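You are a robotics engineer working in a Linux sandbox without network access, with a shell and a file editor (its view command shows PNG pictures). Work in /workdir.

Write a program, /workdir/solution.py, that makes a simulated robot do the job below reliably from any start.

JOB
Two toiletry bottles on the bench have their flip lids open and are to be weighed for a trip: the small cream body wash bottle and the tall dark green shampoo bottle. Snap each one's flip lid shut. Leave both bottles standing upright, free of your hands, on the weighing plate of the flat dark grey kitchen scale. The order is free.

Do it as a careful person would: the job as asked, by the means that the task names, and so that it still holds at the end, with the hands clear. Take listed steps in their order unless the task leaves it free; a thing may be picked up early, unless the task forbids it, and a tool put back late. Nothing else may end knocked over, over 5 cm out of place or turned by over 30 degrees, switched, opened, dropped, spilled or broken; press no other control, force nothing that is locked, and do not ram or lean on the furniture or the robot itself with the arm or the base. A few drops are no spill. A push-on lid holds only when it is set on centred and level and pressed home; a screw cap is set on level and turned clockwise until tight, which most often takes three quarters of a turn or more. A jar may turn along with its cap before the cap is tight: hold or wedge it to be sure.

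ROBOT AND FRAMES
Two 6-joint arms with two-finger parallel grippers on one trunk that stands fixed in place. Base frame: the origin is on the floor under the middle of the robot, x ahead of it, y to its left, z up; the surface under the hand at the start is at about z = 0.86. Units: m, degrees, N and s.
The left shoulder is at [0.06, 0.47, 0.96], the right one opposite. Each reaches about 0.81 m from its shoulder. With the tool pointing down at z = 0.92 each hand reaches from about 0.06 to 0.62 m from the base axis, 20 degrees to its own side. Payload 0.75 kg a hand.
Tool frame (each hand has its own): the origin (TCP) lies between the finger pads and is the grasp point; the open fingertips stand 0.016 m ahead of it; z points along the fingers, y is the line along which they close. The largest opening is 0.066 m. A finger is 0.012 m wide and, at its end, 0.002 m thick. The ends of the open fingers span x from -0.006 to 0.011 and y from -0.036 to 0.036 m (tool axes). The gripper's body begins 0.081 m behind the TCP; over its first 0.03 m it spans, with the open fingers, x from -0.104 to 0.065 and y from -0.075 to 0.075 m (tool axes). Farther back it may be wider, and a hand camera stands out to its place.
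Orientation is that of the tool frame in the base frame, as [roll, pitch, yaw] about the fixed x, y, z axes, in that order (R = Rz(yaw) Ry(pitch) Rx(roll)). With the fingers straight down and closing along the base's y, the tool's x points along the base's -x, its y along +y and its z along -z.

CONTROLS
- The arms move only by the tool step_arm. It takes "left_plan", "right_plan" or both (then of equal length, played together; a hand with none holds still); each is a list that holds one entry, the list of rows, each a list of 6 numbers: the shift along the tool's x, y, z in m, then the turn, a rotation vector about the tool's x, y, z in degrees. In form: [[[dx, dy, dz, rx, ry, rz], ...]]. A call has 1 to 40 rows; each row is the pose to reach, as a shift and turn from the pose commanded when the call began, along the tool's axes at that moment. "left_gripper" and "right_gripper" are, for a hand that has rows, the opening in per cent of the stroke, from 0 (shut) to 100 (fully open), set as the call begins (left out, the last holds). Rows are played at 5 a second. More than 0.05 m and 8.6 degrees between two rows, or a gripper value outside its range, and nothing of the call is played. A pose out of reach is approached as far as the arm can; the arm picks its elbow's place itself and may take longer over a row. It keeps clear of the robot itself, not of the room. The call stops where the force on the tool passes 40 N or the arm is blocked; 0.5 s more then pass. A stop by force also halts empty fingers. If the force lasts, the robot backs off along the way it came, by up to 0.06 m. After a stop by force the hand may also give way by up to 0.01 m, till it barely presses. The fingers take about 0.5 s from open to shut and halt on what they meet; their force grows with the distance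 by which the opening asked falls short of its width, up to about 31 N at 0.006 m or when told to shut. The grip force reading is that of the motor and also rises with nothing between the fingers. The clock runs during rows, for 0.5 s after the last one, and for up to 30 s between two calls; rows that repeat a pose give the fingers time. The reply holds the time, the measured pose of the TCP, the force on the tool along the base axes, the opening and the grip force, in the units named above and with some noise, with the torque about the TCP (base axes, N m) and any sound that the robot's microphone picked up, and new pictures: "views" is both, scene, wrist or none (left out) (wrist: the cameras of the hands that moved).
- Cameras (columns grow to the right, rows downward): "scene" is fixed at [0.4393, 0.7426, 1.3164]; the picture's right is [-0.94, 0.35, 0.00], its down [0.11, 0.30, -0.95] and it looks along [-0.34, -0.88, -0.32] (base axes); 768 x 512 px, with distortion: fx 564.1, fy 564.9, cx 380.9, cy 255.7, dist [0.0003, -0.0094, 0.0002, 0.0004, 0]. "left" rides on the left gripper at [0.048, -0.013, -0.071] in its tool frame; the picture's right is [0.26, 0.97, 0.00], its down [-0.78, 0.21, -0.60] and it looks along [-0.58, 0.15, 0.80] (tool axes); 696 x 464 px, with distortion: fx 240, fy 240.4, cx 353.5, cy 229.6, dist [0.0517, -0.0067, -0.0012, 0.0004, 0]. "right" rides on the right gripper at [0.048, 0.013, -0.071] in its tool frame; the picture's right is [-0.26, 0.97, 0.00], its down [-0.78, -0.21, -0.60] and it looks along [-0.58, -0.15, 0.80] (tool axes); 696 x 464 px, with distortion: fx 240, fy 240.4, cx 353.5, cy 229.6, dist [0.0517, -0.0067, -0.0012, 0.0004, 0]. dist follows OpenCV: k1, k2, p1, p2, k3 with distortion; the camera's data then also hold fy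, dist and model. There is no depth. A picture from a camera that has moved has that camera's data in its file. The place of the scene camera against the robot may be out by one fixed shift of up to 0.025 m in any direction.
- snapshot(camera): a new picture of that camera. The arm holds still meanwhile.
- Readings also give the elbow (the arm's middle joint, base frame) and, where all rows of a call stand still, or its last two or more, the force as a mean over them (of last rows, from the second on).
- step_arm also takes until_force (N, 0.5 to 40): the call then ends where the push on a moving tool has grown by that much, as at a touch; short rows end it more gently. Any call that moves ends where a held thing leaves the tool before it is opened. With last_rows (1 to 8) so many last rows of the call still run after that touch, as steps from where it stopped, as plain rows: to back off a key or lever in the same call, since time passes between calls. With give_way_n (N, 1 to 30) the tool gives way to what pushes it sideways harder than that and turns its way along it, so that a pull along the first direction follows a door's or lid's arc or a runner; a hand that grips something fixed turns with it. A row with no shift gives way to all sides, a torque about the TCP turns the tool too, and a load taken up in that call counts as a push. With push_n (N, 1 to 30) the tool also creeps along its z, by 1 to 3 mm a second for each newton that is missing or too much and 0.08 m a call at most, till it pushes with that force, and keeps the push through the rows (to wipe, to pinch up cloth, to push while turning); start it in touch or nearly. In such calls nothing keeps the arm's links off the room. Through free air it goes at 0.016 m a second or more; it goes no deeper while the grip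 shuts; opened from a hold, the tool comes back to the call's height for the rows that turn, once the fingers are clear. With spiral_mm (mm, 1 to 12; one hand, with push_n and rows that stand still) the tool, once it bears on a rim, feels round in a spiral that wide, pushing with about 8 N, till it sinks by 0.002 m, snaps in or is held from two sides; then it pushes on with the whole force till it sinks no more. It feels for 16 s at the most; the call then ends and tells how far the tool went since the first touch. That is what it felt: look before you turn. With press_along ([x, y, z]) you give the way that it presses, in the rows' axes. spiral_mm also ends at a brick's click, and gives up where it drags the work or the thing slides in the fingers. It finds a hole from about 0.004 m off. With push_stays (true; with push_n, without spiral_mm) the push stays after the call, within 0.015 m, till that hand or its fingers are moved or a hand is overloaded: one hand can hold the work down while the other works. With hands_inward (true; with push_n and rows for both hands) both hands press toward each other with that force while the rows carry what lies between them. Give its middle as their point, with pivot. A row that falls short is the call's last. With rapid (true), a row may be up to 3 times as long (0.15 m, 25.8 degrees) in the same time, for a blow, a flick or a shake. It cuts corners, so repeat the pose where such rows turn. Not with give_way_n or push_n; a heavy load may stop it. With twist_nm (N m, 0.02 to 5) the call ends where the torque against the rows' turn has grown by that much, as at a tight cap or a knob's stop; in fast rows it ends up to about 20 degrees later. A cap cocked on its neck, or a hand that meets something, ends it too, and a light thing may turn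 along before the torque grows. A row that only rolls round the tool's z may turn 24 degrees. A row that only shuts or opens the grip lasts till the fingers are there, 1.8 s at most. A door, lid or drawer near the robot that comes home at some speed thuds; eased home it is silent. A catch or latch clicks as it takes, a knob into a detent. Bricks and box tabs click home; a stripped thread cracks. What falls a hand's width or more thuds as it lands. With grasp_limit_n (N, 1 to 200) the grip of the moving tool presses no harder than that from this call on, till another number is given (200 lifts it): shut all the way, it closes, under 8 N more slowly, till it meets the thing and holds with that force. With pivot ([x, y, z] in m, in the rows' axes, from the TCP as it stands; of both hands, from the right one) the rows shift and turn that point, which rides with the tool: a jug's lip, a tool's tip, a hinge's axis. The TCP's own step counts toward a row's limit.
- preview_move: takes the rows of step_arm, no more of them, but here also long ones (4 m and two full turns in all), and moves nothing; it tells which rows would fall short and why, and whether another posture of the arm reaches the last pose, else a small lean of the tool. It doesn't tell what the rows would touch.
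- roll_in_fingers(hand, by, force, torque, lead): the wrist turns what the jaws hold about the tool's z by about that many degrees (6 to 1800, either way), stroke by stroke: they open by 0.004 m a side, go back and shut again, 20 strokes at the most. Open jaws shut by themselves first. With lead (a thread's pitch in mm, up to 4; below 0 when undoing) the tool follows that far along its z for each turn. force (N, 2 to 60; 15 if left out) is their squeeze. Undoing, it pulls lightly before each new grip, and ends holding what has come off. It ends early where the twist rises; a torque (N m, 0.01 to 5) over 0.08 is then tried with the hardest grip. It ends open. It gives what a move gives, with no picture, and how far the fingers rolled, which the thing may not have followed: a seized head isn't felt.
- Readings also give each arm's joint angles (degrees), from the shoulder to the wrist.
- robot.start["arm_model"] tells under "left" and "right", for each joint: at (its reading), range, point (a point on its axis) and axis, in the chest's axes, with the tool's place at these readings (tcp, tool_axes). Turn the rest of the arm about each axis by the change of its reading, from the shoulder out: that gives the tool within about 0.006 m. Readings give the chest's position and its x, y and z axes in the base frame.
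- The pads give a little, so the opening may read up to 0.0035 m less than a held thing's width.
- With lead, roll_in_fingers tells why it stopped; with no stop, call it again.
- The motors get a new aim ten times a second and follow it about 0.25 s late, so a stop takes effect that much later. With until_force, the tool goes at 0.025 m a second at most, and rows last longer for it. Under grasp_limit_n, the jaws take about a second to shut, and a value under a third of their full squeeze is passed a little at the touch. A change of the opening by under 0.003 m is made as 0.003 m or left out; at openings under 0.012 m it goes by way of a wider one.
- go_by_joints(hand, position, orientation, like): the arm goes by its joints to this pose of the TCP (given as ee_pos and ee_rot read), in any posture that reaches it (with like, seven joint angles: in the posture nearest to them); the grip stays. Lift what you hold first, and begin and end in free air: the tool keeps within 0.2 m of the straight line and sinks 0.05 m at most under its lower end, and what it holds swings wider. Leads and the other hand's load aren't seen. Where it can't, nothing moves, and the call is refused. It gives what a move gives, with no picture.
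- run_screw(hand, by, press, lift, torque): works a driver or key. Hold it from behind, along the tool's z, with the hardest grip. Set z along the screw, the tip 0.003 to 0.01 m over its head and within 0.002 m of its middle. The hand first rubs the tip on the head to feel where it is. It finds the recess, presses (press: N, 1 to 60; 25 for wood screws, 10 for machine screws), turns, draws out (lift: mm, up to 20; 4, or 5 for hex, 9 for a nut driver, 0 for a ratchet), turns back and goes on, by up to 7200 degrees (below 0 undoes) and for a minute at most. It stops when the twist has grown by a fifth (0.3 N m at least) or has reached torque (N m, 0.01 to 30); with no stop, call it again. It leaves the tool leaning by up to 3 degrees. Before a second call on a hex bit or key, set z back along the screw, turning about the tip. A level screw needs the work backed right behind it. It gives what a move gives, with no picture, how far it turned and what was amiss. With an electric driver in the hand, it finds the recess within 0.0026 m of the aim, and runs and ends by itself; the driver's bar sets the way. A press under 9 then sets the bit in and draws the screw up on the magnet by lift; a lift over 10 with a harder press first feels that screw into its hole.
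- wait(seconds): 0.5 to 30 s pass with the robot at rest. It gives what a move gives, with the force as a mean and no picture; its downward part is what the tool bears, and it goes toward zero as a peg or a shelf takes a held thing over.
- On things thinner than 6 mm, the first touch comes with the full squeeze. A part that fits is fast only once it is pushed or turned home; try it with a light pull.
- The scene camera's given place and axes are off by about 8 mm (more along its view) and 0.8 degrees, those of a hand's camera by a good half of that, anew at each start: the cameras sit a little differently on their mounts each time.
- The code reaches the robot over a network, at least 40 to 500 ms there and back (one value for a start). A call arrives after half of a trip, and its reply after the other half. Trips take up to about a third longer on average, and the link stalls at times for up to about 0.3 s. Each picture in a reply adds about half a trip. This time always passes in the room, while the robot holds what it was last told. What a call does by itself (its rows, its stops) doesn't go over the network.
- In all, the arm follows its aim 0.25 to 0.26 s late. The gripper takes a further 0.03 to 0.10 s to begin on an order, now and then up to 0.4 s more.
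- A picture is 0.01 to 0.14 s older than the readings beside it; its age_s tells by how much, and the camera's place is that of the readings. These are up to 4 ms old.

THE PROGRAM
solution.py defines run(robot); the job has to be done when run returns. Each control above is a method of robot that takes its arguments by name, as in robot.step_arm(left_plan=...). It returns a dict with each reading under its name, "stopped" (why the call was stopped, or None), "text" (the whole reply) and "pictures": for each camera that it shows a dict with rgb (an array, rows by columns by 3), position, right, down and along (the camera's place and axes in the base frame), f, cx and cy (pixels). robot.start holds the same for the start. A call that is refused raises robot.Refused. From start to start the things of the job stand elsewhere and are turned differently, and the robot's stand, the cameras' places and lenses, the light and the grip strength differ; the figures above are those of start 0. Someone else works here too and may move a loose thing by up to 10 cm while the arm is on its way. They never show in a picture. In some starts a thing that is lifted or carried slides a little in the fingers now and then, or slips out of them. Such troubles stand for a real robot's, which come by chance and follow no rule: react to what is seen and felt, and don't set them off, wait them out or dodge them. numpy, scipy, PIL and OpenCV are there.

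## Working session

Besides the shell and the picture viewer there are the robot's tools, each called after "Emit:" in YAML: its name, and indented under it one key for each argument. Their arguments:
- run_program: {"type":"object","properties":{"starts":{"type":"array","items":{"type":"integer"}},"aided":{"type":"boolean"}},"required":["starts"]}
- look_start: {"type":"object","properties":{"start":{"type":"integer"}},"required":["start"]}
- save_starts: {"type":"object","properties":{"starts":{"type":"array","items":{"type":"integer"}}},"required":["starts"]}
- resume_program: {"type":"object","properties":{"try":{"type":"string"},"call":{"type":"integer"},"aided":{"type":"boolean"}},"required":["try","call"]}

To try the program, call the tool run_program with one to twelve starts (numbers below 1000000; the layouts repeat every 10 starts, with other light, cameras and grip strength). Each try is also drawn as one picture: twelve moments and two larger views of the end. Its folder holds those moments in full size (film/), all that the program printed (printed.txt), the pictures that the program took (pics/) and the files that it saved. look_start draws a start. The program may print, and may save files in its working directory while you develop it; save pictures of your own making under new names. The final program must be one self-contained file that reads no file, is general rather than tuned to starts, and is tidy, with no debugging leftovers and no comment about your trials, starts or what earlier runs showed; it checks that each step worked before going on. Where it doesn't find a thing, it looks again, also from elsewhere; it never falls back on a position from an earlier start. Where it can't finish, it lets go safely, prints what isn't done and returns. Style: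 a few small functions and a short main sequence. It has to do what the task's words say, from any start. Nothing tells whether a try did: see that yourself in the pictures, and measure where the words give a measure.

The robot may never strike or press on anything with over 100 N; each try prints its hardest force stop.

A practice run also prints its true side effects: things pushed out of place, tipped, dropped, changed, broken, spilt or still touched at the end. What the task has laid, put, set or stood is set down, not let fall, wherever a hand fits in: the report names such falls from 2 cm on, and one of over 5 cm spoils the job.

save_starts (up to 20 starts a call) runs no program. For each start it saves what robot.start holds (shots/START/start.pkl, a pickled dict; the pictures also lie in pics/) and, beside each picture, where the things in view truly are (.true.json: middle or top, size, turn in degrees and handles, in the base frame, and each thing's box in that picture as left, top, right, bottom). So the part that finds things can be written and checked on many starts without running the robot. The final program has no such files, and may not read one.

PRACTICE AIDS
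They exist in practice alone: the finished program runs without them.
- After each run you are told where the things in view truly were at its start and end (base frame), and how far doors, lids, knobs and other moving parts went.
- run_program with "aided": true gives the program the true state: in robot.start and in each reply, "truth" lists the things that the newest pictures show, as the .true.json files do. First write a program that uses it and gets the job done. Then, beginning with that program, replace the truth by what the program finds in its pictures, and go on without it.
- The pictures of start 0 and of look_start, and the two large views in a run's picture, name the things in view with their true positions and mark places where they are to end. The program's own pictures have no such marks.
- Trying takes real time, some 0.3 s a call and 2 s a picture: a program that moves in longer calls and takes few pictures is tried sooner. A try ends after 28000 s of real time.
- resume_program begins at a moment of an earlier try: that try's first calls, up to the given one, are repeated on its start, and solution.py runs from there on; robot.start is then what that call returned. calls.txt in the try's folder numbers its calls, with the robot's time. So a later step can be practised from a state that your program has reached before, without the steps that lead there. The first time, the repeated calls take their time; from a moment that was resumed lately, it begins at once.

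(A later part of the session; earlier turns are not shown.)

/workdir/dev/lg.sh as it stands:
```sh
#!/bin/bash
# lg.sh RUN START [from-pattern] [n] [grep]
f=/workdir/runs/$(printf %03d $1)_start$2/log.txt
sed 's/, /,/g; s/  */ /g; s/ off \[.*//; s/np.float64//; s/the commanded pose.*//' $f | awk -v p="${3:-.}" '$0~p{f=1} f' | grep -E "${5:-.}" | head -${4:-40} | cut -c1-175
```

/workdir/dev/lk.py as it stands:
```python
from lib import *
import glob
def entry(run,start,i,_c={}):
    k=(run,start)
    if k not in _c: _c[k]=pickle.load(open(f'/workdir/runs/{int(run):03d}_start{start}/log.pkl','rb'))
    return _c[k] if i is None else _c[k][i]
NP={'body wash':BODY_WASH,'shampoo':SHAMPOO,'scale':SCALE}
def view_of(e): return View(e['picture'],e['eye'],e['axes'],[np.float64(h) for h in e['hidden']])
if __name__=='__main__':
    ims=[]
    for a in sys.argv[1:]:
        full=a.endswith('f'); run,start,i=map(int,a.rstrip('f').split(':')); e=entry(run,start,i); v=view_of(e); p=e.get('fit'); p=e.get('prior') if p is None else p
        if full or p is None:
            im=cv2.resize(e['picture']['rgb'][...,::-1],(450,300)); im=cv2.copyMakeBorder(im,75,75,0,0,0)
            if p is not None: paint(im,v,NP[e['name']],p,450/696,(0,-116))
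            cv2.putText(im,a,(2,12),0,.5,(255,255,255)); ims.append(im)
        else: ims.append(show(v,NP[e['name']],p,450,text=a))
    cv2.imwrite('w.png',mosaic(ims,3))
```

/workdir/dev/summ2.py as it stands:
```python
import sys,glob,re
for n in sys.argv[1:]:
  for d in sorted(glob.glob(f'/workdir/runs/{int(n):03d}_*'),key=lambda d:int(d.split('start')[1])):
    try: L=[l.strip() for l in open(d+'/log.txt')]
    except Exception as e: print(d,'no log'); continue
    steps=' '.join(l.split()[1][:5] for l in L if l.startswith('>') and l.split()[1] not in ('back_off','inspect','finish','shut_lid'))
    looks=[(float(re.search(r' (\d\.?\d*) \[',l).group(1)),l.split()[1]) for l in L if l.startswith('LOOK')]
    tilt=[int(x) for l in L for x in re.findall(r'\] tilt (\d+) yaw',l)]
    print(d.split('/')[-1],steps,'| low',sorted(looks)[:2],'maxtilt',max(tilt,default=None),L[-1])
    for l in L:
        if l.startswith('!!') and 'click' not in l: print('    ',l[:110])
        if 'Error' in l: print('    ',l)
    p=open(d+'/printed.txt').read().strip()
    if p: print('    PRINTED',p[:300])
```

Emit:
run_program:
  starts: [57,65,70,71,72,73,74,76,78,79,80,87]
  aided: true

```text
start 57: the program ran to its end; ended at 373 s after 206 calls; force stops 0; side effects: none; picture: runs/014_start57/film.png
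truly, at the start (base frame, m): body wash bottle flip lid middle [0.454, 0.334, 1.002], turned to 110.0 degrees (shut 0.0, open 150.0); body wash bottle middle [0.443, 0.312, 0.923], turned -26.0 degrees; kitchen scale pan top [0.45, 0.072, 0.878], turned 180.0 degrees; shampoo bottle flip lid middle [0.474, -0.036, 1.072], turned to 110.0 degrees (shut 0.0, open 150.0); shampoo bottle middle [0.473, -0.06, 0.958], turned -2.0 degrees; kitchen scale tare button middle [0.395, 0.176, 0.879], slid to -0.0 (shut 0.0, open 0.002); kitchen scale middle [0.45, 0.09, 0.869], turned 180.0 degrees; clothespin middle [0.583, -0.371, 0.869], turned -89.0 degrees; clothespin jaw middle [0.603, -0.372, 0.869], turned to -0.0 degrees (shut 0.0, open 14.0); clothespin middle [0.611, -0.375, 0.869], turned -88.0 degrees; clothespin middle [0.583, -0.28, 0.869], turned -86.0 degrees
truly, at the end (base frame, m): body wash bottle flip lid middle [0.484, 0.101, 1.009], turned to -0.0 degrees (shut 0.0, open 150.0); body wash bottle middle [0.484, 0.102, 0.941], turned 11.0 degrees; kitchen scale pan top [0.45, 0.072, 0.878], turned -180.0 degrees; shampoo bottle flip lid middle [0.425, 0.046, 1.079], turned to -0.0 degrees (shut 0.0, open 150.0); shampoo bottle middle [0.425, 0.046, 0.976], turned -14.0 degrees; kitchen scale tare button middle [0.395, 0.176, 0.879], slid to -0.0 (shut 0.0, open 0.002)
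truly, parts that move: body wash bottle flip lid turns from 0 (shut) to 150 (open) degrees: 110 at the start, -0 to 110 on the way, -0 at the end; shampoo bottle flip lid turns from 0 (shut) to 150 (open) degrees: 110 at the start, 0 to 110 on the way, -0 at the end; kitchen scale tare button slides from 0 (shut) to 2 (open) mm: -0 at the start, -0 to -0 on the way, -0 at the end; clothespin jaw turns from 0 (shut) to 14 (open) degrees: -0 at the start, -0 to -0 on the way, -0 at the end; middle bench drawer slides from 0 (shut) to 360 (open) mm: 0 at the start, 0 to 0 on the way, 0 at the end; clothespin jaw turns from 0 (shut) to 14 (open) degrees: -0 at the start, -0 to -0 on the way, -0 at the end; clothespin jaw turns from 0 (shut) to 14 (open) degrees: -0 at the start, -0 to -0 on the way, -0 at the end; clothespin jaw turns from 0 (shut) to 14 (open) degrees: -0 at the start, -0 to -0 on the way, -0 at the end

start 65: the program ran to its end; ended at 323 s after 157 calls; force stops 0; side effects: none; picture: runs/014_start65/film.png
truly, at the start (base frame, m): body wash bottle flip lid middle [0.471, 0.261, 1.002], turned to 110.0 degrees (shut 0.0, open 150.0); body wash bottle middle [0.447, 0.256, 0.923], turned -79.0 degrees; kitchen scale pan top [0.4, 0.072, 0.878], turned 180.0 degrees; shampoo bottle flip lid middle [0.299, -0.214, 1.072], turned to 110.0 degrees (shut 0.0, open 150.0); shampoo bottle middle [0.321, -0.204, 0.958], turned 115.0 degrees; kitchen scale tare button middle [0.345, 0.176, 0.879], slid to -0.0 (shut 0.0, open 0.002); kitchen scale middle [0.4, 0.09, 0.869], turned 180.0 degrees; clothespin jaw middle [0.525, -0.368, 0.869], turned to -0.0 degrees (shut 0.0, open 14.0); clothespin middle [0.533, -0.371,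 0.869], turned -89.0 degrees; clothespin jaw middle [0.553, -0.372, 0.869], turned to -0.0 degrees (shut 0.0, open 14.0); clothespin middle [0.561, -0.375, 0.869], turned -88.0 degrees; clothespin jaw middle [0.525, -0.277, 0.869], turned to -0.0 degrees (shut 0.0, open 14.0); clothespin jaw middle [0.581, -0.367, 0.869], turned to -0.0 degrees (shut 0.0, open 14.0); clothespin middle [0.533, -0.28, 0.869], turned -86.0 degrees; clothespin middle [0.589, -0.37, 0.869], turned -87.0 degrees; peg tray middle [0.58, -0.325, 0.872], turned -90.0 degrees
truly, at the end (base frame, m): body wash bottle flip lid middle [0.428, 0.099, 1.009], turned to -0.0 degrees (shut 0.0, open 150.0); body wash bottle middle [0.429, 0.099, 0.941], turned -113.0 degrees; kitchen scale pan top [0.4, 0.072, 0.878], turned 180.0 degrees; shampoo bottle flip lid middle [0.377, 0.045, 1.079], turned to -0.0 degrees (shut 0.0, open 150.0); shampoo bottle middle [0.376, 0.045, 0.976], turned 131.0 degrees; kitchen scale tare button middle [0.345, 0.176, 0.879], slid to -0.0 (shut 0.0, open 0.002)
truly, parts that move: body wash bottle flip lid turns from 0 (shut) to 150 (open) degrees: 110 at the start, -0 to 110 on the way, -0 at the end; shampoo bottle flip lid turns from 0 (shut) to 150 (open) degrees: 110 at the start, 0 to 110 on the way, -0 at the end; kitchen scale tare button slides from 0 (shut) to 2 (open) mm: -0 at the start, -0 to -0 on the way, -0 at the end; clothespin jaw turns from 0 (shut) to 14 (open) degrees: -0 at the start, -0 to -0 on the way, -0 at the end; clothespin jaw turns from 0 (shut) to 14 (open) degrees: -0 at the start, -0 to -0 on the way, -0 at the end; clothespin jaw turns from 0 (shut) to 14 (open) degrees: -0 at the start, -0 to -0 on the way, -0 at the end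; clothespin jaw turns from 0 (shut) to 14 (open) degrees: -0 at the start, -0 to -0 on the way, -0 at the end; clothespin jaw turns from 0 (shut) to 14 (open) degrees: -0 at the start, -0 to -0 on the way, -0 at the end

start 70: the program ran to its end; ended at 301 s after 153 calls; force stops 0; side effects: none; picture: runs/014_start70/film.png
truly, at the start (base frame, m): body wash bottle flip lid middle [0.314, 0.333, 1.002], turned to 110.0 degrees (shut 0.0, open 150.0); body wash bottle middle [0.32, 0.31, 0.923], turned 15.0 degrees; kitchen scale pan top [0.35, 0.072, 0.878], turned 180.0 degrees; shampoo bottle flip lid middle [0.334, -0.097, 1.072], turned to 110.0 degrees (shut 0.0, open 150.0); shampoo bottle middle [0.327, -0.074, 0.958], turned -162.0 degrees; kitchen scale tare button middle [0.295, 0.176, 0.879], slid to -0.0 (shut 0.0, open 0.002); kitchen scale middle [0.35, 0.09, 0.869], turned 180.0 degrees; clothespin jaw middle [0.475, -0.368, 0.869], turned to -0.0 degrees (shut 0.0, open 14.0); clothespin middle [0.483, -0.371, 0.869], turned -89.0 degrees; clothespin jaw middle [0.503, -0.372, 0.869], turned to -0.0 degrees (shut 0.0, open 14.0); clothespin middle [0.511, -0.375, 0.869], turned -88.0 degrees; clothespin jaw middle [0.531, -0.367, 0.869], turned to -0.0 degrees (shut 0.0, open 14.0); clothespin jaw middle [0.475, -0.277, 0.869], turned to -0.0 degrees (shut 0.0, open 14.0); clothespin middle [0.539, -0.37, 0.869], turned -87.0 degrees; clothespin middle [0.483, -0.28, 0.869], turned -86.0 degrees; peg tray middle [0.53, -0.325, 0.872], turned -90.0 degrees
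truly, at the end (base frame, m): body wash bottle flip lid middle [0.383, 0.104, 1.009], turned to 0.0 degrees (shut 0.0, open 150.0); body wash bottle middle [0.383, 0.104, 0.941], turned 25.0 degrees; kitchen scale pan top [0.35, 0.072, 0.878], turned 180.0 degrees; shampoo bottle flip lid middle [0.321, 0.05, 1.079], turned to -0.0 degrees (shut 0.0, open 150.0); shampoo bottle middle [0.321, 0.049, 0.976], turned -172.0 degrees; kitchen scale tare button middle [0.295, 0.176, 0.879], slid to -0.0 (shut 0.0, open 0.002)
truly, parts that move: body wash bottle flip lid turns from 0 (shut) to 150 (open) degrees: 110 at the start, -0 to 110 on the way, 0 at the end; shampoo bottle flip lid turns from 0 (shut) to 150 (open) degrees: 110 at the start, -0 to 110 on the way, -0 at the end; kitchen scale tare button slides from 0 (shut) to 2 (open) mm: -0 at the start, -0 to -0 on the way, -0 at the end; clothespin jaw turns from 0 (shut) to 14 (open) degrees: -0 at the start, -0 to -0 on the way, -0 at the end; clothespin jaw turns from 0 (shut) to 14 (open) degrees: -0 at the start, -0 to -0 on the way, -0 at the end; clothespin jaw turns from 0 (shut) to 14 (open) degrees: -0 at the start, -0 to -0 on the way, -0 at the end; clothespin jaw turns from 0 (shut) to 14 (open) degrees: -0 at the start, -0 to -0 on the way, -0 at the end; clothespin jaw turns from 0 (shut) to 14 (open) degrees: -0 at the start, -0 to -0 on the way, -0 at the end

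start 71: the program ran to its end; ended at 311 s after 151 calls; force stops 0; side effects: none; picture: runs/014_start71/film.png
truly, at the start (base frame, m): body wash bottle flip lid middle [0.353, 0.393, 1.002], turned to 110.0 degrees (shut 0.0, open 150.0); body wash bottle middle [0.331, 0.402, 0.923], turned -111.0 degrees; kitchen scale pan top [0.4, 0.122, 0.878], turned 180.0 degrees; shampoo bottle flip lid middle [0.341, -0.058, 1.072], turned to 110.0 degrees (shut 0.0, open 150.0); shampoo bottle middle [0.365, -0.058, 0.958], turned 89.0 degrees; kitchen scale tare button middle [0.345, 0.226, 0.879], slid to -0.0 (shut 0.0, open 0.002); kitchen scale middle [0.4, 0.14, 0.869], turned 180.0 degrees; clothespin middle [0.533, -0.321, 0.869], turned -89.0 degrees; clothespin jaw middle [0.553, -0.322, 0.869], turned to -0.0 degrees (shut 0.0, open 14.0); clothespin middle [0.561, -0.325, 0.869], turned -88.0 degrees; clothespin jaw middle [0.581, -0.317, 0.869], turned to -0.0 degrees (shut 0.0, open 14.0); clothespin middle [0.589, -0.32, 0.869], turned -87.0 degrees; clothespin jaw middle [0.609, -0.32, 0.869], turned to -0.0 degrees (shut 0.0, open 14.0); peg tray middle [0.58, -0.275, 0.872], turned -90.0 degrees
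truly, at the end (base frame, m): body wash bottle flip lid middle [0.425, 0.157, 1.009], turned to -0.0 degrees (shut 0.0, open 150.0); body wash bottle middle [0.426, 0.156, 0.941], turned -108.0 degrees; kitchen scale pan top [0.4, 0.122, 0.878], turned 180.0 degrees; shampoo bottle flip lid middle [0.375, 0.093, 1.079], turned to -0.0 degrees (shut 0.0, open 150.0); shampoo bottle middle [0.375, 0.093, 0.976], turned 117.0 degrees; kitchen scale tare button middle [0.345, 0.226, 0.879], slid to -0.0 (shut 0.0, open 0.002); kitchen scale middle [0.4, 0.14, 0.869], turned 180.0 degrees
truly, parts that move: body wash bottle flip lid turns from 0 (shut) to 150 (open) degrees: 110 at the start, -0 to 110 on the way, -0 at the end; shampoo bottle flip lid turns from 0 (shut) to 150 (open) degrees: 110 at the start, -0 to 110 on the way, -0 at the end; kitchen scale tare button slides from 0 (shut) to 2 (open) mm: -0 at the start, -0 to -0 on the way, -0 at the end; clothespin jaw turns from 0 (shut) to 14 (open) degrees: -0 at the start, -0 to -0 on the way, -0 at the end; clothespin jaw turns from 0 (shut) to 14 (open) degrees: -0 at the start, -0 to -0 on the way, -0 at the end; clothespin jaw turns from 0 (shut) to 14 (open) degrees: -0 at the start, -0 to -0 on the way, -0 at the end; clothespin jaw turns from 0 (shut) to 14 (open) degrees: -0 at the start, -0 to -0 on the way, -0 at the end; clothespin jaw turns from 0 (shut) to 14 (open) degrees: -0 at the start, -0 to -0 on the way, -0 at the end

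start 72: the program ran to its end; ended at 470 s after 198 calls; force stops 0; side effects: bottle tipped; picture: runs/014_start72/film.png
truly, at the start (base frame, m): body wash bottle flip lid middle [0.403, 0.31, 1.002], turned to 110.0 degrees (shut 0.0, open 150.0); body wash bottle middle [0.379, 0.313, 0.923], turned -97.0 degrees; kitchen scale pan top [0.4, 0.072, 0.878], turned 180.0 degrees; shampoo bottle flip lid middle [0.354, -0.094, 1.072], turned to 110.0 degrees (shut 0.0, open 150.0); shampoo bottle middle [0.338, -0.076, 0.958], turned -138.0 degrees; kitchen scale tare button middle [0.345, 0.176, 0.879], slid to -0.0 (shut 0.0, open 0.002); kitchen scale middle [0.4, 0.09, 0.869], turned 180.0 degrees; clothespin middle [0.533, -0.371, 0.869], turned -89.0 degrees; clothespin jaw middle [0.553, -0.372, 0.869], turned to -0.0 degrees (shut 0.0, open 14.0); clothespin middle [0.561, -0.375, 0.869], turned -88.0 degrees; clothespin jaw middle [0.525, -0.277, 0.869], turned to -0.0 degrees (shut 0.0, open 14.0); clothespin jaw middle [0.581, -0.367, 0.869], turned to -0.0 degrees (shut 0.0, open 14.0); clothespin middle [0.533, -0.28, 0.869], turned -86.0 degrees; clothespin middle [0.589, -0.37, 0.869], turned -87.0 degrees; peg tray middle [0.58, -0.325, 0.872], turned -90.0 degrees; clothespin jaw middle [0.609, -0.37, 0.869], turned to -0.0 degrees (shut 0.0, open 14.0)
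truly, at the end (base frame, m): body wash bottle flip lid middle [0.222, 0.213, 0.903], turned to 110.4 degrees (shut 0.0, open 150.0); body wash bottle middle [0.296, 0.241, 0.879], turned -67.0 degrees; kitchen scale pan top [0.4, 0.072, 0.878], turned -180.0 degrees; shampoo bottle flip lid middle [0.369, 0.052, 1.079], turned to -0.0 degrees (shut 0.0, open 150.0); shampoo bottle middle [0.369, 0.052, 0.976], turned -175.0 degrees; kitchen scale tare button middle [0.345, 0.176, 0.879], slid to -0.0 (shut 0.0, open 0.002)
truly, parts that move: body wash bottle flip lid turns from 0 (shut) to 150 (open) degrees: 110 at the start, 110 to 110.7 on the way, 110.4 at the end; shampoo bottle flip lid turns from 0 (shut) to 150 (open) degrees: 110 at the start, -0 to 110 on the way, -0 at the end; kitchen scale tare button slides from 0 (shut) to 2 (open) mm: -0 at the start, -0 to -0 on the way, -0 at the end; clothespin jaw turns from 0 (shut) to 14 (open) degrees: -0 at the start, -0 to -0 on the way, -0 at the end; clothespin jaw turns from 0 (shut) to 14 (open) degrees: -0 at the start, -0 to -0 on the way, -0 at the end; clothespin jaw turns from 0 (shut) to 14 (open) degrees: -0 at the start, -0 to -0 on the way, -0 at the end; clothespin jaw turns from 0 (shut) to 14 (open) degrees: -0 at the start, -0 to -0 on the way, -0 at the end; clothespin jaw turns from 0 (shut) to 14 (open) degrees: -0 at the start, -0 to -0 on the way, -0 at the end
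Not done: shutting and weighing the body wash (the body wash could not be approached)

start 73: the program ran to its end; ended at 299 s after 160 calls; force stops 0; side effects: none; picture: runs/014_start73/film.png
truly, at the start (base frame, m): body wash bottle flip lid middle [0.389, 0.384, 1.002], turned to 110.0 degrees (shut 0.0, open 150.0); body wash bottle middle [0.413, 0.382, 0.923], turned 85.0 degrees; kitchen scale pan top [0.4, 0.172, 0.878], turned 180.0 degrees; shampoo bottle flip lid middle [0.386, -0.117, 1.072], turned to 110.0 degrees (shut 0.0, open 150.0); shampoo bottle middle [0.408, -0.108, 0.958], turned 112.0 degrees; kitchen scale tare button middle [0.345, 0.276, 0.879], slid to -0.0 (shut 0.0, open 0.002); kitchen scale middle [0.4, 0.19, 0.869], turned 180.0 degrees
truly, at the end (base frame, m): body wash bottle flip lid middle [0.432, 0.199, 1.009], turned to 0.0 degrees (shut 0.0, open 150.0); body wash bottle middle [0.432, 0.2, 0.941], turned 60.0 degrees; kitchen scale pan top [0.4, 0.172, 0.878], turned 180.0 degrees; shampoo bottle flip lid middle [0.375, 0.144, 1.079], turned to -0.0 degrees (shut 0.0, open 150.0); shampoo bottle middle [0.375, 0.143, 0.976], turned 145.0 degrees; kitchen scale tare button middle [0.345, 0.276, 0.879], slid to -0.0 (shut 0.0, open 0.002); kitchen scale middle [0.4, 0.19, 0.869], turned 180.0 degrees
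truly, parts that move: body wash bottle flip lid turns from 0 (shut) to 150 (open) degrees: 110 at the start, -0 to 110 on the way, 0 at the end; shampoo bottle flip lid turns from 0 (shut) to 150 (open) degrees: 110 at the start, 0 to 110 on the way, -0 at the end; kitchen scale tare button slides from 0 (shut) to 2 (open) mm: -0 at the start, -0 to -0 on the way, -0 at the end; clothespin jaw turns from 0 (shut) to 14 (open) degrees: -0 at the start, -0 to -0 on the way, -0 at the end; clothespin jaw turns from 0 (shut) to 14 (open) degrees: -0 at the start, -0 to -0 on the way, -0 at the end; clothespin jaw turns from 0 (shut) to 14 (open) degrees: -0 at the start, -0 to -0 on the way, -0 at the end; clothespin jaw turns from 0 (shut) to 14 (open) degrees: -0 at the start, -0 to -0 on the way, -0 at the end; clothespin jaw turns from 0 (shut) to 14 (open) degrees: -0 at the start, -0 to -0 on the way, -0 at the end

start 74: the program ran to its end; ended at 344 s after 168 calls; force stops 0; side effects: none; picture: runs/014_start74/film.png
truly, at the start (base frame, m): body wash bottle flip lid middle [0.322, 0.362, 1.002], turned to 110.0 degrees (shut 0.0, open 150.0); body wash bottle middle [0.315, 0.339, 0.923], turned -17.0 degrees; kitchen scale pan top [0.35, 0.022, 0.878], turned 180.0 degrees; shampoo bottle flip lid middle [0.355, -0.142, 1.072], turned to 110.0 degrees (shut 0.0, open 150.0); shampoo bottle middle [0.359, -0.166, 0.958], turned 10.0 degrees; kitchen scale tare button middle [0.295, 0.126, 0.879], slid to -0.0 (shut 0.0, open 0.002); clothespin jaw middle [0.475, -0.418, 0.869], turned to -0.0 degrees (shut 0.0, open 14.0); clothespin middle [0.483, -0.421, 0.869], turned -89.0 degrees; clothespin jaw middle [0.503, -0.422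, 0.869], turned to -0.0 degrees (shut 0.0, open 14.0); clothespin middle [0.511, -0.425, 0.869], turned -88.0 degrees; kitchen scale middle [0.35, 0.04, 0.869], turned 180.0 degrees; clothespin jaw middle [0.475, -0.327, 0.869], turned to -0.0 degrees (shut 0.0, open 14.0); clothespin middle [0.483, -0.33, 0.869], turned -86.0 degrees; clothespin jaw middle [0.531, -0.417, 0.869], turned to -0.0 degrees (shut 0.0, open 14.0); clothespin middle [0.539, -0.42, 0.869], turned -87.0 degrees; clothespin jaw middle [0.503, -0.322, 0.869], turned to -0.0 degrees (shut 0.0, open 14.0)
truly, at the end (base frame, m): body wash bottle flip lid middle [0.322, 0.047, 1.009], turned to -0.0 degrees (shut 0.0, open 150.0); body wash bottle middle [0.322, 0.048, 0.941], turned -5.0 degrees; kitchen scale pan top [0.35, 0.022, 0.878], turned -180.0 degrees; shampoo bottle flip lid middle [0.379, -0.013, 1.079], turned to -0.0 degrees (shut 0.0, open 150.0); shampoo bottle middle [0.379, -0.013, 0.976], turned -12.0 degrees; kitchen scale tare button middle [0.295, 0.126, 0.879], slid to -0.0 (shut 0.0, open 0.002)
truly, parts that move: body wash bottle flip lid turns from 0 (shut) to 150 (open) degrees: 110 at the start, 0 to 110 on the way, -0 at the end; shampoo bottle flip lid turns from 0 (shut) to 150 (open) degrees: 110 at the start, -0 to 110 on the way, -0 at the end; kitchen scale tare button slides from 0 (shut) to 2 (open) mm: -0 at the start, -0 to -0 on the way, -0 at the end; clothespin jaw turns from 0 (shut) to 14 (open) degrees: -0 at the start, -0 to -0 on the way, -0 at the end; clothespin jaw turns from 0 (shut) to 14 (open) degrees: -0 at the start, -0 to -0 on the way, -0 at the end; clothespin jaw turns from 0 (shut) to 14 (open) degrees: -0 at the start, -0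 to -0 on the way, -0 at the end; clothespin jaw turns from 0 (shut) to 14 (open) degrees: -0 at the start, -0 to -0 on the way, -0 at the end; clothespin jaw turns from 0 (shut) to 14 (open) degrees: -0 at the start, -0 to -0 on the way, -0 at the end

start 76: the program ran to its end; ended at 388 s after 188 calls; force stops 2, the hardest at 40 N; side effects: none; picture: runs/014_start76/film.png
truly, at the start (base frame, m): body wash bottle flip lid middle [0.524, 0.271, 1.002], turned to 110.0 degrees (shut 0.0, open 150.0); body wash bottle middle [0.527, 0.295, 0.923], turned 173.0 degrees; kitchen scale pan top [0.55, 0.022, 0.878], turned 180.0 degrees; shampoo bottle flip lid middle [0.608, -0.28, 1.072], turned to 110.0 degrees (shut 0.0, open 150.0); shampoo bottle middle [0.595, -0.3, 0.958], turned -33.0 degrees
truly, at the end (base frame, m): body wash bottle flip lid middle [0.518, 0.051, 1.009], turned to -0.0 degrees (shut 0.0, open 150.0); body wash bottle middle [0.518, 0.05, 0.941], turned -153.0 degrees; kitchen scale pan top [0.55, 0.022, 0.878], turned 180.0 degrees; shampoo bottle flip lid middle [0.575, -0.008, 1.079], turned to 0.0 degrees (shut 0.0, open 150.0); shampoo bottle middle [0.575, -0.008, 0.976], turned -27.0 degrees
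truly, parts that move: body wash bottle flip lid turns from 0 (shut) to 150 (open) degrees: 110 at the start, -0 to 110 on the way, -0 at the end; shampoo bottle flip lid turns from 0 (shut) to 150 (open) degrees: 110 at the start, 0 to 110 on the way, 0 at the end; kitchen scale tare button slides from 0 (shut) to 2 (open) mm: -0 at the start, -0 to -0 on the way, -0 at the end; middle bench drawer slides from 0 (shut) to 360 (open) mm: 0 at the start, 0 to 0 on the way, 0 at the end; clothespin jaw turns from 0 (shut) to 14 (open) degrees: -0 at the start, -0 to -0 on the way, -0 at the end; clothespin jaw turns from 0 (shut) to 14 (open) degrees: -0 at the start, -0 to -0 on the way, -0 at the end; clothespin jaw turns from 0 (shut) to 14 (open) degrees: -0 at the start, -0 to -0 on the way, -0 at the end; clothespin jaw turns from 0 (shut) to 14 (open) degrees: -0 at the start, -0 to -0 on the way, -0 at the end

start 78: the program ran to its end; ended at 297 s after 158 calls; force stops 0; side effects: none; picture: runs/014_start78/film.png
truly, at the start (base frame, m): body wash bottle flip lid middle [0.459, 0.1, 1.002], turned to 110.0 degrees (shut 0.0, open 150.0); body wash bottle middle [0.469, 0.122, 0.923], turned 154.0 degrees; kitchen scale pan top [0.5, -0.128, 0.878], turned 180.0 degrees; shampoo bottle flip lid middle [0.464, -0.315, 1.072], turned to 110.0 degrees (shut 0.0, open 150.0); shampoo bottle middle [0.467, -0.291, 0.958], turned 174.0 degrees; kitchen scale tare button middle [0.445, -0.024, 0.879], slid to -0.0 (shut 0.0, open 0.002); kitchen scale middle [0.5, -0.11, 0.869], turned 180.0 degrees
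truly, at the end (base frame, m): body wash bottle flip lid middle [0.471, -0.1, 1.009], turned to -0.0 degrees (shut 0.0, open 150.0); body wash bottle middle [0.471, -0.1, 0.941], turned -168.0 degrees; kitchen scale pan top [0.5, -0.128, 0.878], turned 180.0 degrees; shampoo bottle flip lid middle [0.534, -0.15, 1.079], turned to 0.0 degrees (shut 0.0, open 150.0); shampoo bottle middle [0.534, -0.151, 0.976], turned 159.0 degrees
truly, parts that move: body wash bottle flip lid turns from 0 (shut) to 150 (open) degrees: 110 at the start, -0 to 110 on the way, -0 at the end; shampoo bottle flip lid turns from 0 (shut) to 150 (open) degrees: 110 at the start, -0 to 110 on the way, 0 at the end; kitchen scale tare button slides from 0 (shut) to 2 (open) mm: -0 at the start, -0 to -0 on the way, -0 at the end; middle bench drawer slides from 0 (shut) to 360 (open) mm: 0 at the start, 0 to 0 on the way, 0 at the end; clothespin jaw turns from 0 (shut) to 14 (open) degrees: -0 at the start, -0 to -0 on the way, -0 at the end; clothespin jaw turns from 0 (shut) to 14 (open) degrees: -0 at the start, -0 to -0 on the way, -0 at the end; clothespin jaw turns from 0 (shut) to 14 (open) degrees: -0 at the start, -0 to -0 on the way, -0 at the end

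start 79: the program ran to its end; ended at 377 s after 174 calls; force stops 0; side effects: none; picture: runs/014_start79/film.png
truly, at the start (base frame, m): body wash bottle flip lid middle [0.501, 0.257, 1.002], turned to 110.0 degrees (shut 0.0, open 150.0); body wash bottle middle [0.522, 0.269, 0.923], turned 121.0 degrees; kitchen scale pan top [0.5, 0.072, 0.878], turned 180.0 degrees; shampoo bottle flip lid middle [0.512, -0.226, 1.072], turned to 110.0 degrees (shut 0.0, open 150.0); shampoo bottle middle [0.512, -0.202, 0.958], turned -180.0 degrees; kitchen scale tare button middle [0.445, 0.176, 0.879], slid to -0.0 (shut 0.0, open 0.002); clothespin jaw middle [0.625, -0.368, 0.869], turned to -0.0 degrees (shut 0.0, open 14.0)
truly, at the end (base frame, m): body wash bottle flip lid middle [0.534, 0.101, 1.009], turned to -0.0 degrees (shut 0.0, open 150.0); body wash bottle middle [0.533, 0.101, 0.941], turned 87.0 degrees; kitchen scale pan top [0.5, 0.072, 0.878], turned 180.0 degrees; shampoo bottle flip lid middle [0.474, 0.052, 1.079], turned to 0.0 degrees (shut 0.0, open 150.0); shampoo bottle middle [0.474, 0.051, 0.976], turned 179.0 degrees; kitchen scale tare button middle [0.445, 0.176, 0.879], slid to -0.0 (shut 0.0, open 0.002)
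truly, parts that move: body wash bottle flip lid turns from 0 (shut) to 150 (open) degrees: 110 at the start, -0 to 110 on the way, -0 at the end; shampoo bottle flip lid turns from 0 (shut) to 150 (open) degrees: 110 at the start, 0 to 110 on the way, 0 at the end; kitchen scale tare button slides from 0 (shut) to 2 (open) mm: -0 at the start, -0 to -0 on the way, -0 at the end; clothespin jaw turns from 0 (shut) to 14 (open) degrees: -0 at the start, -0 to -0 on the way, -0 at the end; middle bench drawer slides from 0 (shut) to 360 (open) mm: 0 at the start, 0 to 0 on the way, 0 at the end; clothespin jaw turns from 0 (shut) to 14 (open) degrees: -0 at the start, -0 to -0 on the way, -0 at the end; clothespin jaw turns from 0 (shut) to 14 (open) degrees: -0 at the start, -0 to -0 on the way, -0 at the end; clothespin jaw turns from 0 (shut) to 14 (open) degrees: -0 at the start, -0 to -0 on the way, -0 at the end

start 80: the program ran to its end; ended at 318 s after 152 calls; force stops 0; side effects: none; picture: runs/014_start80/film.png
truly, at the start (base frame, m): body wash bottle flip lid middle [0.314, 0.333, 1.002], turned to 110.0 degrees (shut 0.0, open 150.0); body wash bottle middle [0.32, 0.31, 0.923], turned 15.0 degrees; kitchen scale pan top [0.35, 0.072, 0.878], turned 180.0 degrees; shampoo bottle flip lid middle [0.334, -0.097, 1.072], turned to 110.0 degrees (shut 0.0, open 150.0); shampoo bottle middle [0.327, -0.074, 0.958], turned -162.0 degrees; kitchen scale tare button middle [0.295, 0.176, 0.879], slid to -0.0 (shut 0.0, open 0.002); clothespin jaw middle [0.475, -0.368, 0.869], turned to -0.0 degrees (shut 0.0, open 14.0); clothespin middle [0.483, -0.371, 0.869], turned -89.0 degrees; clothespin jaw middle [0.503, -0.372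, 0.869], turned to -0.0 degrees (shut 0.0, open 14.0); clothespin middle [0.511, -0.375, 0.869], turned -88.0 degrees; kitchen scale middle [0.35, 0.09, 0.869], turned 180.0 degrees; clothespin jaw middle [0.531, -0.367, 0.869], turned to -0.0 degrees (shut 0.0, open 14.0); clothespin middle [0.539, -0.37, 0.869], turned -87.0 degrees; peg tray middle [0.53, -0.325, 0.872], turned -90.0 degrees; clothespin jaw middle [0.559, -0.37, 0.869], turned to -0.0 degrees (shut 0.0, open 14.0); clothespin jaw middle [0.503, -0.272, 0.869], turned to -0.0 degrees (shut 0.0, open 14.0)
truly, at the end (base frame, m): body wash bottle flip lid middle [0.385, 0.103, 1.009], turned to 0.0 degrees (shut 0.0, open 150.0); body wash bottle middle [0.384, 0.104, 0.941], turned 25.0 degrees; kitchen scale pan top [0.35, 0.072, 0.878], turned 180.0 degrees; shampoo bottle flip lid middle [0.321, 0.048, 1.079], turned to 0.0 degrees (shut 0.0, open 150.0); shampoo bottle middle [0.321, 0.047, 0.976], turned -173.0 degrees; kitchen scale tare button middle [0.295, 0.176, 0.879], slid to -0.0 (shut 0.0, open 0.002)
truly, parts that move: body wash bottle flip lid turns from 0 (shut) to 150 (open) degrees: 110 at the start, -0 to 110 on the way, 0 at the end; shampoo bottle flip lid turns from 0 (shut) to 150 (open) degrees: 110 at the start, -0 to 110 on the way, 0 at the end; kitchen scale tare button slides from 0 (shut) to 2 (open) mm: -0 at the start, -0 to -0 on the way, -0 at the end; clothespin jaw turns from 0 (shut) to 14 (open) degrees: -0 at the start, -0 to -0 on the way, -0 at the end; clothespin jaw turns from 0 (shut) to 14 (open) degrees: -0 at the start, -0 to -0 on the way, -0 at the end; clothespin jaw turns from 0 (shut) to 14 (open) degrees: -0 at the start, -0 to -0 on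 the way, -0 at the end; clothespin jaw turns from 0 (shut) to 14 (open) degrees: -0 at the start, -0 to -0 on the way, -0 at the end; clothespin jaw turns from 0 (shut) to 14 (open) degrees: -0 at the start, -0 to -0 on the way, -0 at the end

start 87: the program ran to its end; ended at 296 s after 161 calls; force stops 0; side effects: none; picture: runs/014_start87/film.png
truly, at the start (base frame, m): body wash bottle flip lid middle [0.454, 0.334, 1.002], turned to 110.0 degrees (shut 0.0, open 150.0); body wash bottle middle [0.443, 0.312, 0.923], turned -26.0 degrees; kitchen scale pan top [0.45, 0.072, 0.878], turned 180.0 degrees; shampoo bottle flip lid middle [0.474, -0.036, 1.072], turned to 110.0 degrees (shut 0.0, open 150.0); shampoo bottle middle [0.473, -0.06, 0.958], turned -2.0 degrees; kitchen scale tare button middle [0.395, 0.176, 0.879], slid to -0.0 (shut 0.0, open 0.002); kitchen scale middle [0.45, 0.09, 0.869], turned 180.0 degrees; clothespin middle [0.583, -0.371, 0.869], turned -89.0 degrees; clothespin jaw middle [0.603, -0.372, 0.869], turned to -0.0 degrees (shut 0.0, open 14.0); clothespin middle [0.611, -0.375, 0.869], turned -88.0 degrees; clothespin middle [0.583, -0.28, 0.869], turned -86.0 degrees
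truly, at the end (base frame, m): body wash bottle flip lid middle [0.488, 0.1, 1.009], turned to -0.0 degrees (shut 0.0, open 150.0); body wash bottle middle [0.487, 0.1, 0.941], turned 13.0 degrees; kitchen scale pan top [0.45, 0.072, 0.878], turned 180.0 degrees; shampoo bottle flip lid middle [0.426, 0.048, 1.079], turned to -0.0 degrees (shut 0.0, open 150.0); shampoo bottle middle [0.426, 0.049, 0.976], turned -10.0 degrees; kitchen scale tare button middle [0.395, 0.176, 0.879], slid to -0.0 (shut 0.0, open 0.002)
truly, parts that move: body wash bottle flip lid turns from 0 (shut) to 150 (open) degrees: 110 at the start, 0 to 110 on the way, -0 at the end; shampoo bottle flip lid turns from 0 (shut) to 150 (open) degrees: 110 at the start, -0 to 110 on the way, -0 at the end; kitchen scale tare button slides from 0 (shut) to 2 (open) mm: -0 at the start, -0 to -0 on the way, -0 at the end; clothespin jaw turns from 0 (shut) to 14 (open) degrees: -0 at the start, -0 to -0 on the way, -0 at the end; middle bench drawer slides from 0 (shut) to 360 (open) mm: 0 at the start, 0 to 0 on the way, 0 at the end; clothespin jaw turns from 0 (shut) to 14 (open) degrees: -0 at the start, -0 to -0 on the way, -0 at the end; clothespin jaw turns from 0 (shut) to 14 (open) degrees: -0 at the start, -0 to -0 on the way, -0 at the end; clothespin jaw turns from 0 (shut) to 14 (open) degrees: -0 at the start, -0 to -0 on the way, -0 at the end
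```

```bash
cd /workdir/dev; python summ2.py 14 | cut -c1-200; ./lg.sh 14 72 . 42
```

```text
014_start57 disco disco disco appro raise press weigh appro trans appro raise press weigh appro weigh appro trans reche reche | low [(0.16, '65'), (0.35, '67')] maxtilt 1 END real 403 cpu 62
014_start65 disco disco disco appro raise weigh appro trans appro raise weigh appro trans reche reche | low [(0.16, '54'), (0.26, '60')] maxtilt 2 END real 402 cpu 77
014_start70 disco disco disco appro raise weigh appro trans appro raise weigh appro trans reche reche | low [(0.16, '51'), (0.37, '57')] maxtilt 1 END real 357 cpu 56
014_start71 disco disco disco appro raise weigh appro trans appro raise weigh appro trans reche reche | low [(0.14, '51'), (0.26, '57')] maxtilt 1 END real 351 cpu 54
014_start72 disco disco disco weigh appro trans appro appro raise weigh appro trans reche | low [(0.0, '23'), (0.0, '26')] maxtilt 90 END real 522 cpu 115
     !! left 114.4 stopped in row 11 (left hand): the held thing left the tool; the commanded pose is now the measu
    PRINTED Not done: shutting and weighing the body wash (the body wash could not be approached)
014_start73 disco disco disco appro raise weigh appro trans appro raise weigh appro trans reche reche | low [(0.16, '51'), (0.37, '6')] maxtilt 3 END real 335 cpu 48
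014_start74 disco disco disco appro raise press weigh appro trans appro raise weigh appro trans reche reche | low [(0.13, '52'), (0.15, '39')] maxtilt 1 END real 356 cpu 49
014_start76 disco disco disco appro raise weigh appro trans appro raise press weigh appro trans reche reche | low [(0.15, '58'), (0.16, '44')] maxtilt 4 END real 405 cpu 63
     !! right 326.4 stopped in row 6 (right hand): the force on the tool passed its limit at 40 N (the readings are
     !! right 327.7 stopped in row 3 (right hand): the force on the tool passed its limit at 40 N (the readings are
014_start78 disco disco disco appro raise weigh appro trans appro raise weigh appro trans reche reche | low [(0.28, '52'), (0.3, '38')] maxtilt 2 END real 340 cpu 50
014_start79 disco disco disco appro raise weigh appro trans appro raise weigh appro trans reche reche | low [(0.0, '8'), (0.16, '59')] maxtilt 2 END real 436 cpu 79
014_start80 disco disco disco appro raise weigh appro trans appro raise weigh appro trans reche reche | low [(0.16, '51'), (0.31, '57')] maxtilt 1 END real 345 cpu 48
014_start87 disco disco disco appro raise weigh appro trans appro raise weigh appro trans reche reche | low [(0.16, '54'), (0.38, '60')] maxtilt 2 END real 350 cpu 54
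> discover body wash
 mv l 3.3 [0.27,0.27,1.28] err [-0.2,-1.8,-2.2] 0.5 w 0.066 F [1.0,-1.0,-5.0] 
 search 0 body wash ((0.4),'[0.3972,0.3193,0.9929] tilt [2.6,-5.6] yaw 174 lid 107.3')
 mv r 12.6 [0.27,-0.27,1.28] err [1.5,1.7,-1.9] 0.4 w 0.066 F [-7.0,-11.0,-22.0] 
 search 1 body wash ((0.16),'[0.5813,-0.2475,0.9626] tilt [-1.9,-2.9] yaw 188 lid 96.3')
 > inspect body wash
 mv l 21.4 [0.334,0.31,1.13] err [0.6,0.7,0.4] 0.3 w 0.066 F [1.0,-1.0,6.0] 
 LOOK 2 l body wash 0.43 [0.3754,0.3045,0.9865] tilt [0.2,-0.4] yaw 175 lid 0.3 | T [0.379,0.313] [0.86,0.987] tilt 0 yaw 353 lid 110.0
 mv l 25.5 [0.328,0.325,1.13] err [1.2,0.6,-0.9] 0.1 w 0.066 F [-10.0,4.0,-10.0] 
 LOOK 3 l body wash 0.39 [0.3705,0.3011,0.9849] tilt [0.2,-1.2] yaw 174 lid 3.1 | T [0.379,0.313] [0.86,0.987] tilt 0 yaw 353 lid 110.0
> discover shampoo
 mv l 30.4 [0.27,0.27,1.28] err [-2.0,-2.0,1.2] 0.5 w 0.066 F [-6.0,9.0,-17.0] 
 search 4 shampoo ((0.52),'[0.3119,-0.0787,1.0592] tilt [-0.6,0.4] yaw 140 lid 137.7')
 search 5 shampoo ((0.4),'[0.3506,-0.0704,1.0653] tilt [1.1,-1.8] yaw 312 lid 99.8')
 > inspect shampoo
 mv r 43.9 [0.306,-0.135,1.193] err [1.1,-3.0,-1.7] 0.8 w 0.066 F [2.0,-1.0,3.0] 
 search 6 shampoo ((0.36),'[0.3407,-0.0672,1.0567] tilt [-0.6,-0.2] yaw 313 lid 111.5')
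 LOOK 6 r shampoo 0.36 [0.3402,-0.0637,1.0571] tilt [-0.1,-0.0] yaw 313 lid 111.4 | T [0.338,-0.076] [0.86,1.057] tilt 0 yaw 312 lid 110.0
 mv r 50.1 [0.302,-0.112,1.188] err [0.0,-1.3,0.0] 0.7 w 0.066 F [-10.0,-16.0,-18.0] 
 LOOK 7 r shampoo 0.39 [0.3381,-0.0642,1.0571] tilt [0.3,-0.2] yaw 312 lid 112.1 | T [0.338,-0.076] [0.86,1.057] tilt 0 yaw 312 lid 110.0
> discover scale
 search 8 scale ((0.52),'[0.3807,0.0813,0.8761] tilt [-0.5,0.7] yaw 88 lid 110.0')
 mv r 56.0 [0.27,-0.27,1.28] err [1.2,-0.7,-1.9] 0.5 w 0.066 F [2.0,3.0,-3.0] 
 search 9 scale ((0.36),'[0.4037,0.0926,0.9016] tilt [-1.9,-4.0] yaw 85 lid 110.0')
 > inspect scale
 mv l 61.0 [0.281,0.121,1.182] err [1.4,2.6,-1.4] 0.8 w 0.066 F [-8.0,15.0,-12.0] 
 LOOK 10 l scale 0.53 [0.3865,0.0788,0.8798] tilt [0.2,0.2] yaw 88 lid 110.0 | T [0.4,0.09] yaw 90
 mv l 64.3 [0.32,0.163,1.186] err [0.3,0.2,0.2] 0.1 w 0.066 F [6.0,-8.0,3.0] 
 LOOK 11 l scale 0.55 [0.3866,0.0771,0.8784] tilt [-0.1,-0.0] yaw 88 lid 110.0 | T [0.4,0.09] yaw 90
mv l 68.3 [0.27,0.27,1.28] err [-0.4,-2.2,-0.1] 0.4 w 0.066 F [1.0,0.0,-9.0] 
> finish body wash
 > weigh body wash
 mv r 72.4 [0.27,-0.27,1.28] err [0.5,-2.2,-2.1] 1.1 w 0.066 F [-3.0,-0.0,-2.0] 
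 > inspect scale
 mv l 76.3 [0.287,0.117,1.184] err [1.0,2.8,-0.2] 0.5 w 0.066 F [-8.0,15.0,-13.0] 
 LOOK 12 l scale 0.53 [0.388,0.0771,0.8791] tilt [0.2,0.2] yaw 88 lid 110.0 | T [0.4,0.09] yaw 90
 mv l 79.4 [0.321,0.161,1.185] err [0.3,0.3,-0.6] 0.4 w 0.066 F [10.0,-14.0,12.0] 
 LOOK 13 l scale 0.54 [0.388,0.0762,0.8782] tilt [-0.0,-0.1] yaw 88 lid 110.0 | T [0.4,0.09] yaw 90
 WATCH 14 [0.3992,0.0783,0.9016] tilt [0.6,-2.0] yaw 86 lid 110.0 | T [0.4,0.09] yaw 90
 > approach body wash
 axes swing,pitch,roll [0.0,48.0,0.0] lean -0.0 hinge rel -157 strain 0.0
 mv l 84.5 [0.296,0.342,1.13] err [0.6,-0.6,-3.2] 0.6 w 0.066 F [5.0,-5.0,7.0] 
```

```bash
cd /workdir/dev && ./lg.sh 14 72 'approach body' 34 'LOOK|HAND|grip|>|!!'; python lk.py 14:72:2 14:72:3 14:72:15 14:72:17 14:72:19 14:72:3f
```

```text
 > approach body wash
 LOOK 15 l body wash 0.41 [0.3693,0.3043,0.9892] tilt [0.1,0.1] yaw 352 lid 109.6 | T [0.379,0.313] [0.86,0.987] tilt 0 yaw 353 lid 110.0
 LOOK 16 l body wash 0.41 [0.3691,0.3042,0.9879] tilt [0.0,-0.4] yaw 352 lid 109.0 | T [0.379,0.313] [0.86,0.987] tilt 0 yaw 353 lid 110.0
 LOOK 17 l body wash 0.41 [0.3696,0.3044,0.9877] tilt [0.1,0.3] yaw 351 lid 113.5 | T [0.379,0.313] [0.86,0.987] tilt 0 yaw 353 lid 110.0
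 LOOK 18 l body wash 0.39 [0.3705,0.3041,0.9873] tilt [0.2,-0.3] yaw 352 lid 112.0 | T [0.379,0.313] [0.86,0.987] tilt 0 yaw 353 lid 110.0
 LOOK 19 l body wash 0.39 [0.3702,0.3043,0.9876] tilt [-0.0,0.2] yaw 351 lid 112.4 | T [0.379,0.313] [0.86,0.987] tilt 0 yaw 353 lid 110.0
 LOOK 20 l body wash 0.45 [0.3707,0.3042,0.9877] tilt [0.0,0.3] yaw 351 lid 111.8 | T [0.379,0.313] [0.86,0.987] tilt 0 yaw 353 lid 110.0
 grip 0 0.0304 24.1 T [0.379,0.314] [0.86,0.987] tilt 0 yaw 353 lid 110.0
 > transfer body wash
 HAND 21 [0.371,0.3045,1.0235] tilt [-0.8,-0.2] yaw 350 lid 113.5 rel [4.3,-2.0,-2.3] | T [0.38,0.313] [0.895,1.023] tilt 1 yaw 352 lid 110.0
 !! left 114.4 stopped in row 11 (left hand): the held thing left the tool; 
 > back_off body wash
 grip 0.066 0.066 0.1 T [0.296,0.241] [0.857,0.9] tilt 90 yaw 23 lid 110.4
 LOOK 23 l body wash 0 [0.3772,0.2673,0.987] tilt [0.0,0.0] yaw 331 lid 113.5 | T [0.296,0.241] [0.857,0.9] tilt 90 yaw 23 lid 110.4
 > inspect body wash
 LOOK 24 l body wash 0.29 [0.3102,0.25,0.9738] tilt [1.8,-2.5] yaw 162 lid 34.4 | T [0.296,0.241] [0.857,0.9] tilt 90 yaw 23 lid 110.4
 LOOK 25 l body wash 0.36 [0.2079,0.2104,0.9019] tilt [-9.2,6.7] yaw 20 lid 6.0 | T [0.296,0.241] [0.857,0.9] tilt 90 yaw 23 lid 110.4
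 > shut_lid body wash
 > approach body wash
 LOOK 26 l body wash 0 [0.2079,0.2104,0.9019] tilt [-9.2,6.7] yaw 20 lid 6.0 | T [0.296,0.241] [0.857,0.9] tilt 90 yaw 23 lid 110.4
 > inspect body wash
 LOOK 27 l body wash 0.28 [0.2165,0.2111,0.8946] tilt [-4.0,-15.3] yaw 42 lid 0.0 | T [0.296,0.241] [0.857,0.9] tilt 90 yaw 23 lid 110.4
 LOOK 28 l body wash 0.25 [0.2126,0.2095,0.899] tilt [-12.5,-6.2] yaw 30 lid 0.0 | T [0.296,0.241] [0.857,0.9] tilt 90 yaw 23 lid 110.4
 LOOK 29 l body wash 0 [0.2126,0.2095,0.899] tilt [-12.5,-6.2] yaw 30 lid 0.0 | T [0.296,0.241] [0.857,0.9] tilt 90 yaw 23 lid 110.4
 > inspect body wash
 LOOK 30 l body wash 0 [0.2126,0.2095,0.899] tilt [-12.5,-6.2] yaw 30 lid 0.0 | T [0.296,0.241] [0.857,0.9] tilt 90 yaw 23 lid 110.4
 LOOK 31 l body wash 0.25 [0.2123,0.2092,0.8977] tilt [-12.6,-5.3] yaw 31 lid 0.0 | T [0.296,0.241] [0.857,0.9] tilt 90 yaw 23 lid 110.4
 LOOK 32 l body wash 0.26 [0.2094,0.2095,0.9004] tilt [-14.6,0.0] yaw 25 lid 0.1 | T [0.296,0.241] [0.857,0.9] tilt 90 yaw 23 lid 110.4
 LOOK 33 l body wash 0 [0.2094,0.2095,0.9004] tilt [-14.6,0.0] yaw 25 lid 0.1 | T [0.296,0.241] [0.857,0.9] tilt 90 yaw 23 lid 110.4
 > inspect body wash
 LOOK 34 l body wash 0.29 [0.2154,0.2111,0.8962] tilt [-4.0,-15.6] yaw 41 lid 0.0 | T [0.296,0.241] [0.857,0.9] tilt 90 yaw 23 lid 110.4
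 LOOK 35 l body wash 0.26 [0.2119,0.2092,0.8992] tilt [-12.9,-7.0] yaw 31 lid 0.0 | T [0.296,0.241] [0.857,0.9] tilt 90 yaw 23 lid 110.4
 LOOK 36 l body wash 0 [0.2119,0.2092,0.8992] tilt [-12.9,-7.0] yaw 31 lid 0.0 | T [0.296,0.241] [0.857,0.9] tilt 90 yaw 23 lid 110.4
 > inspect body wash
```

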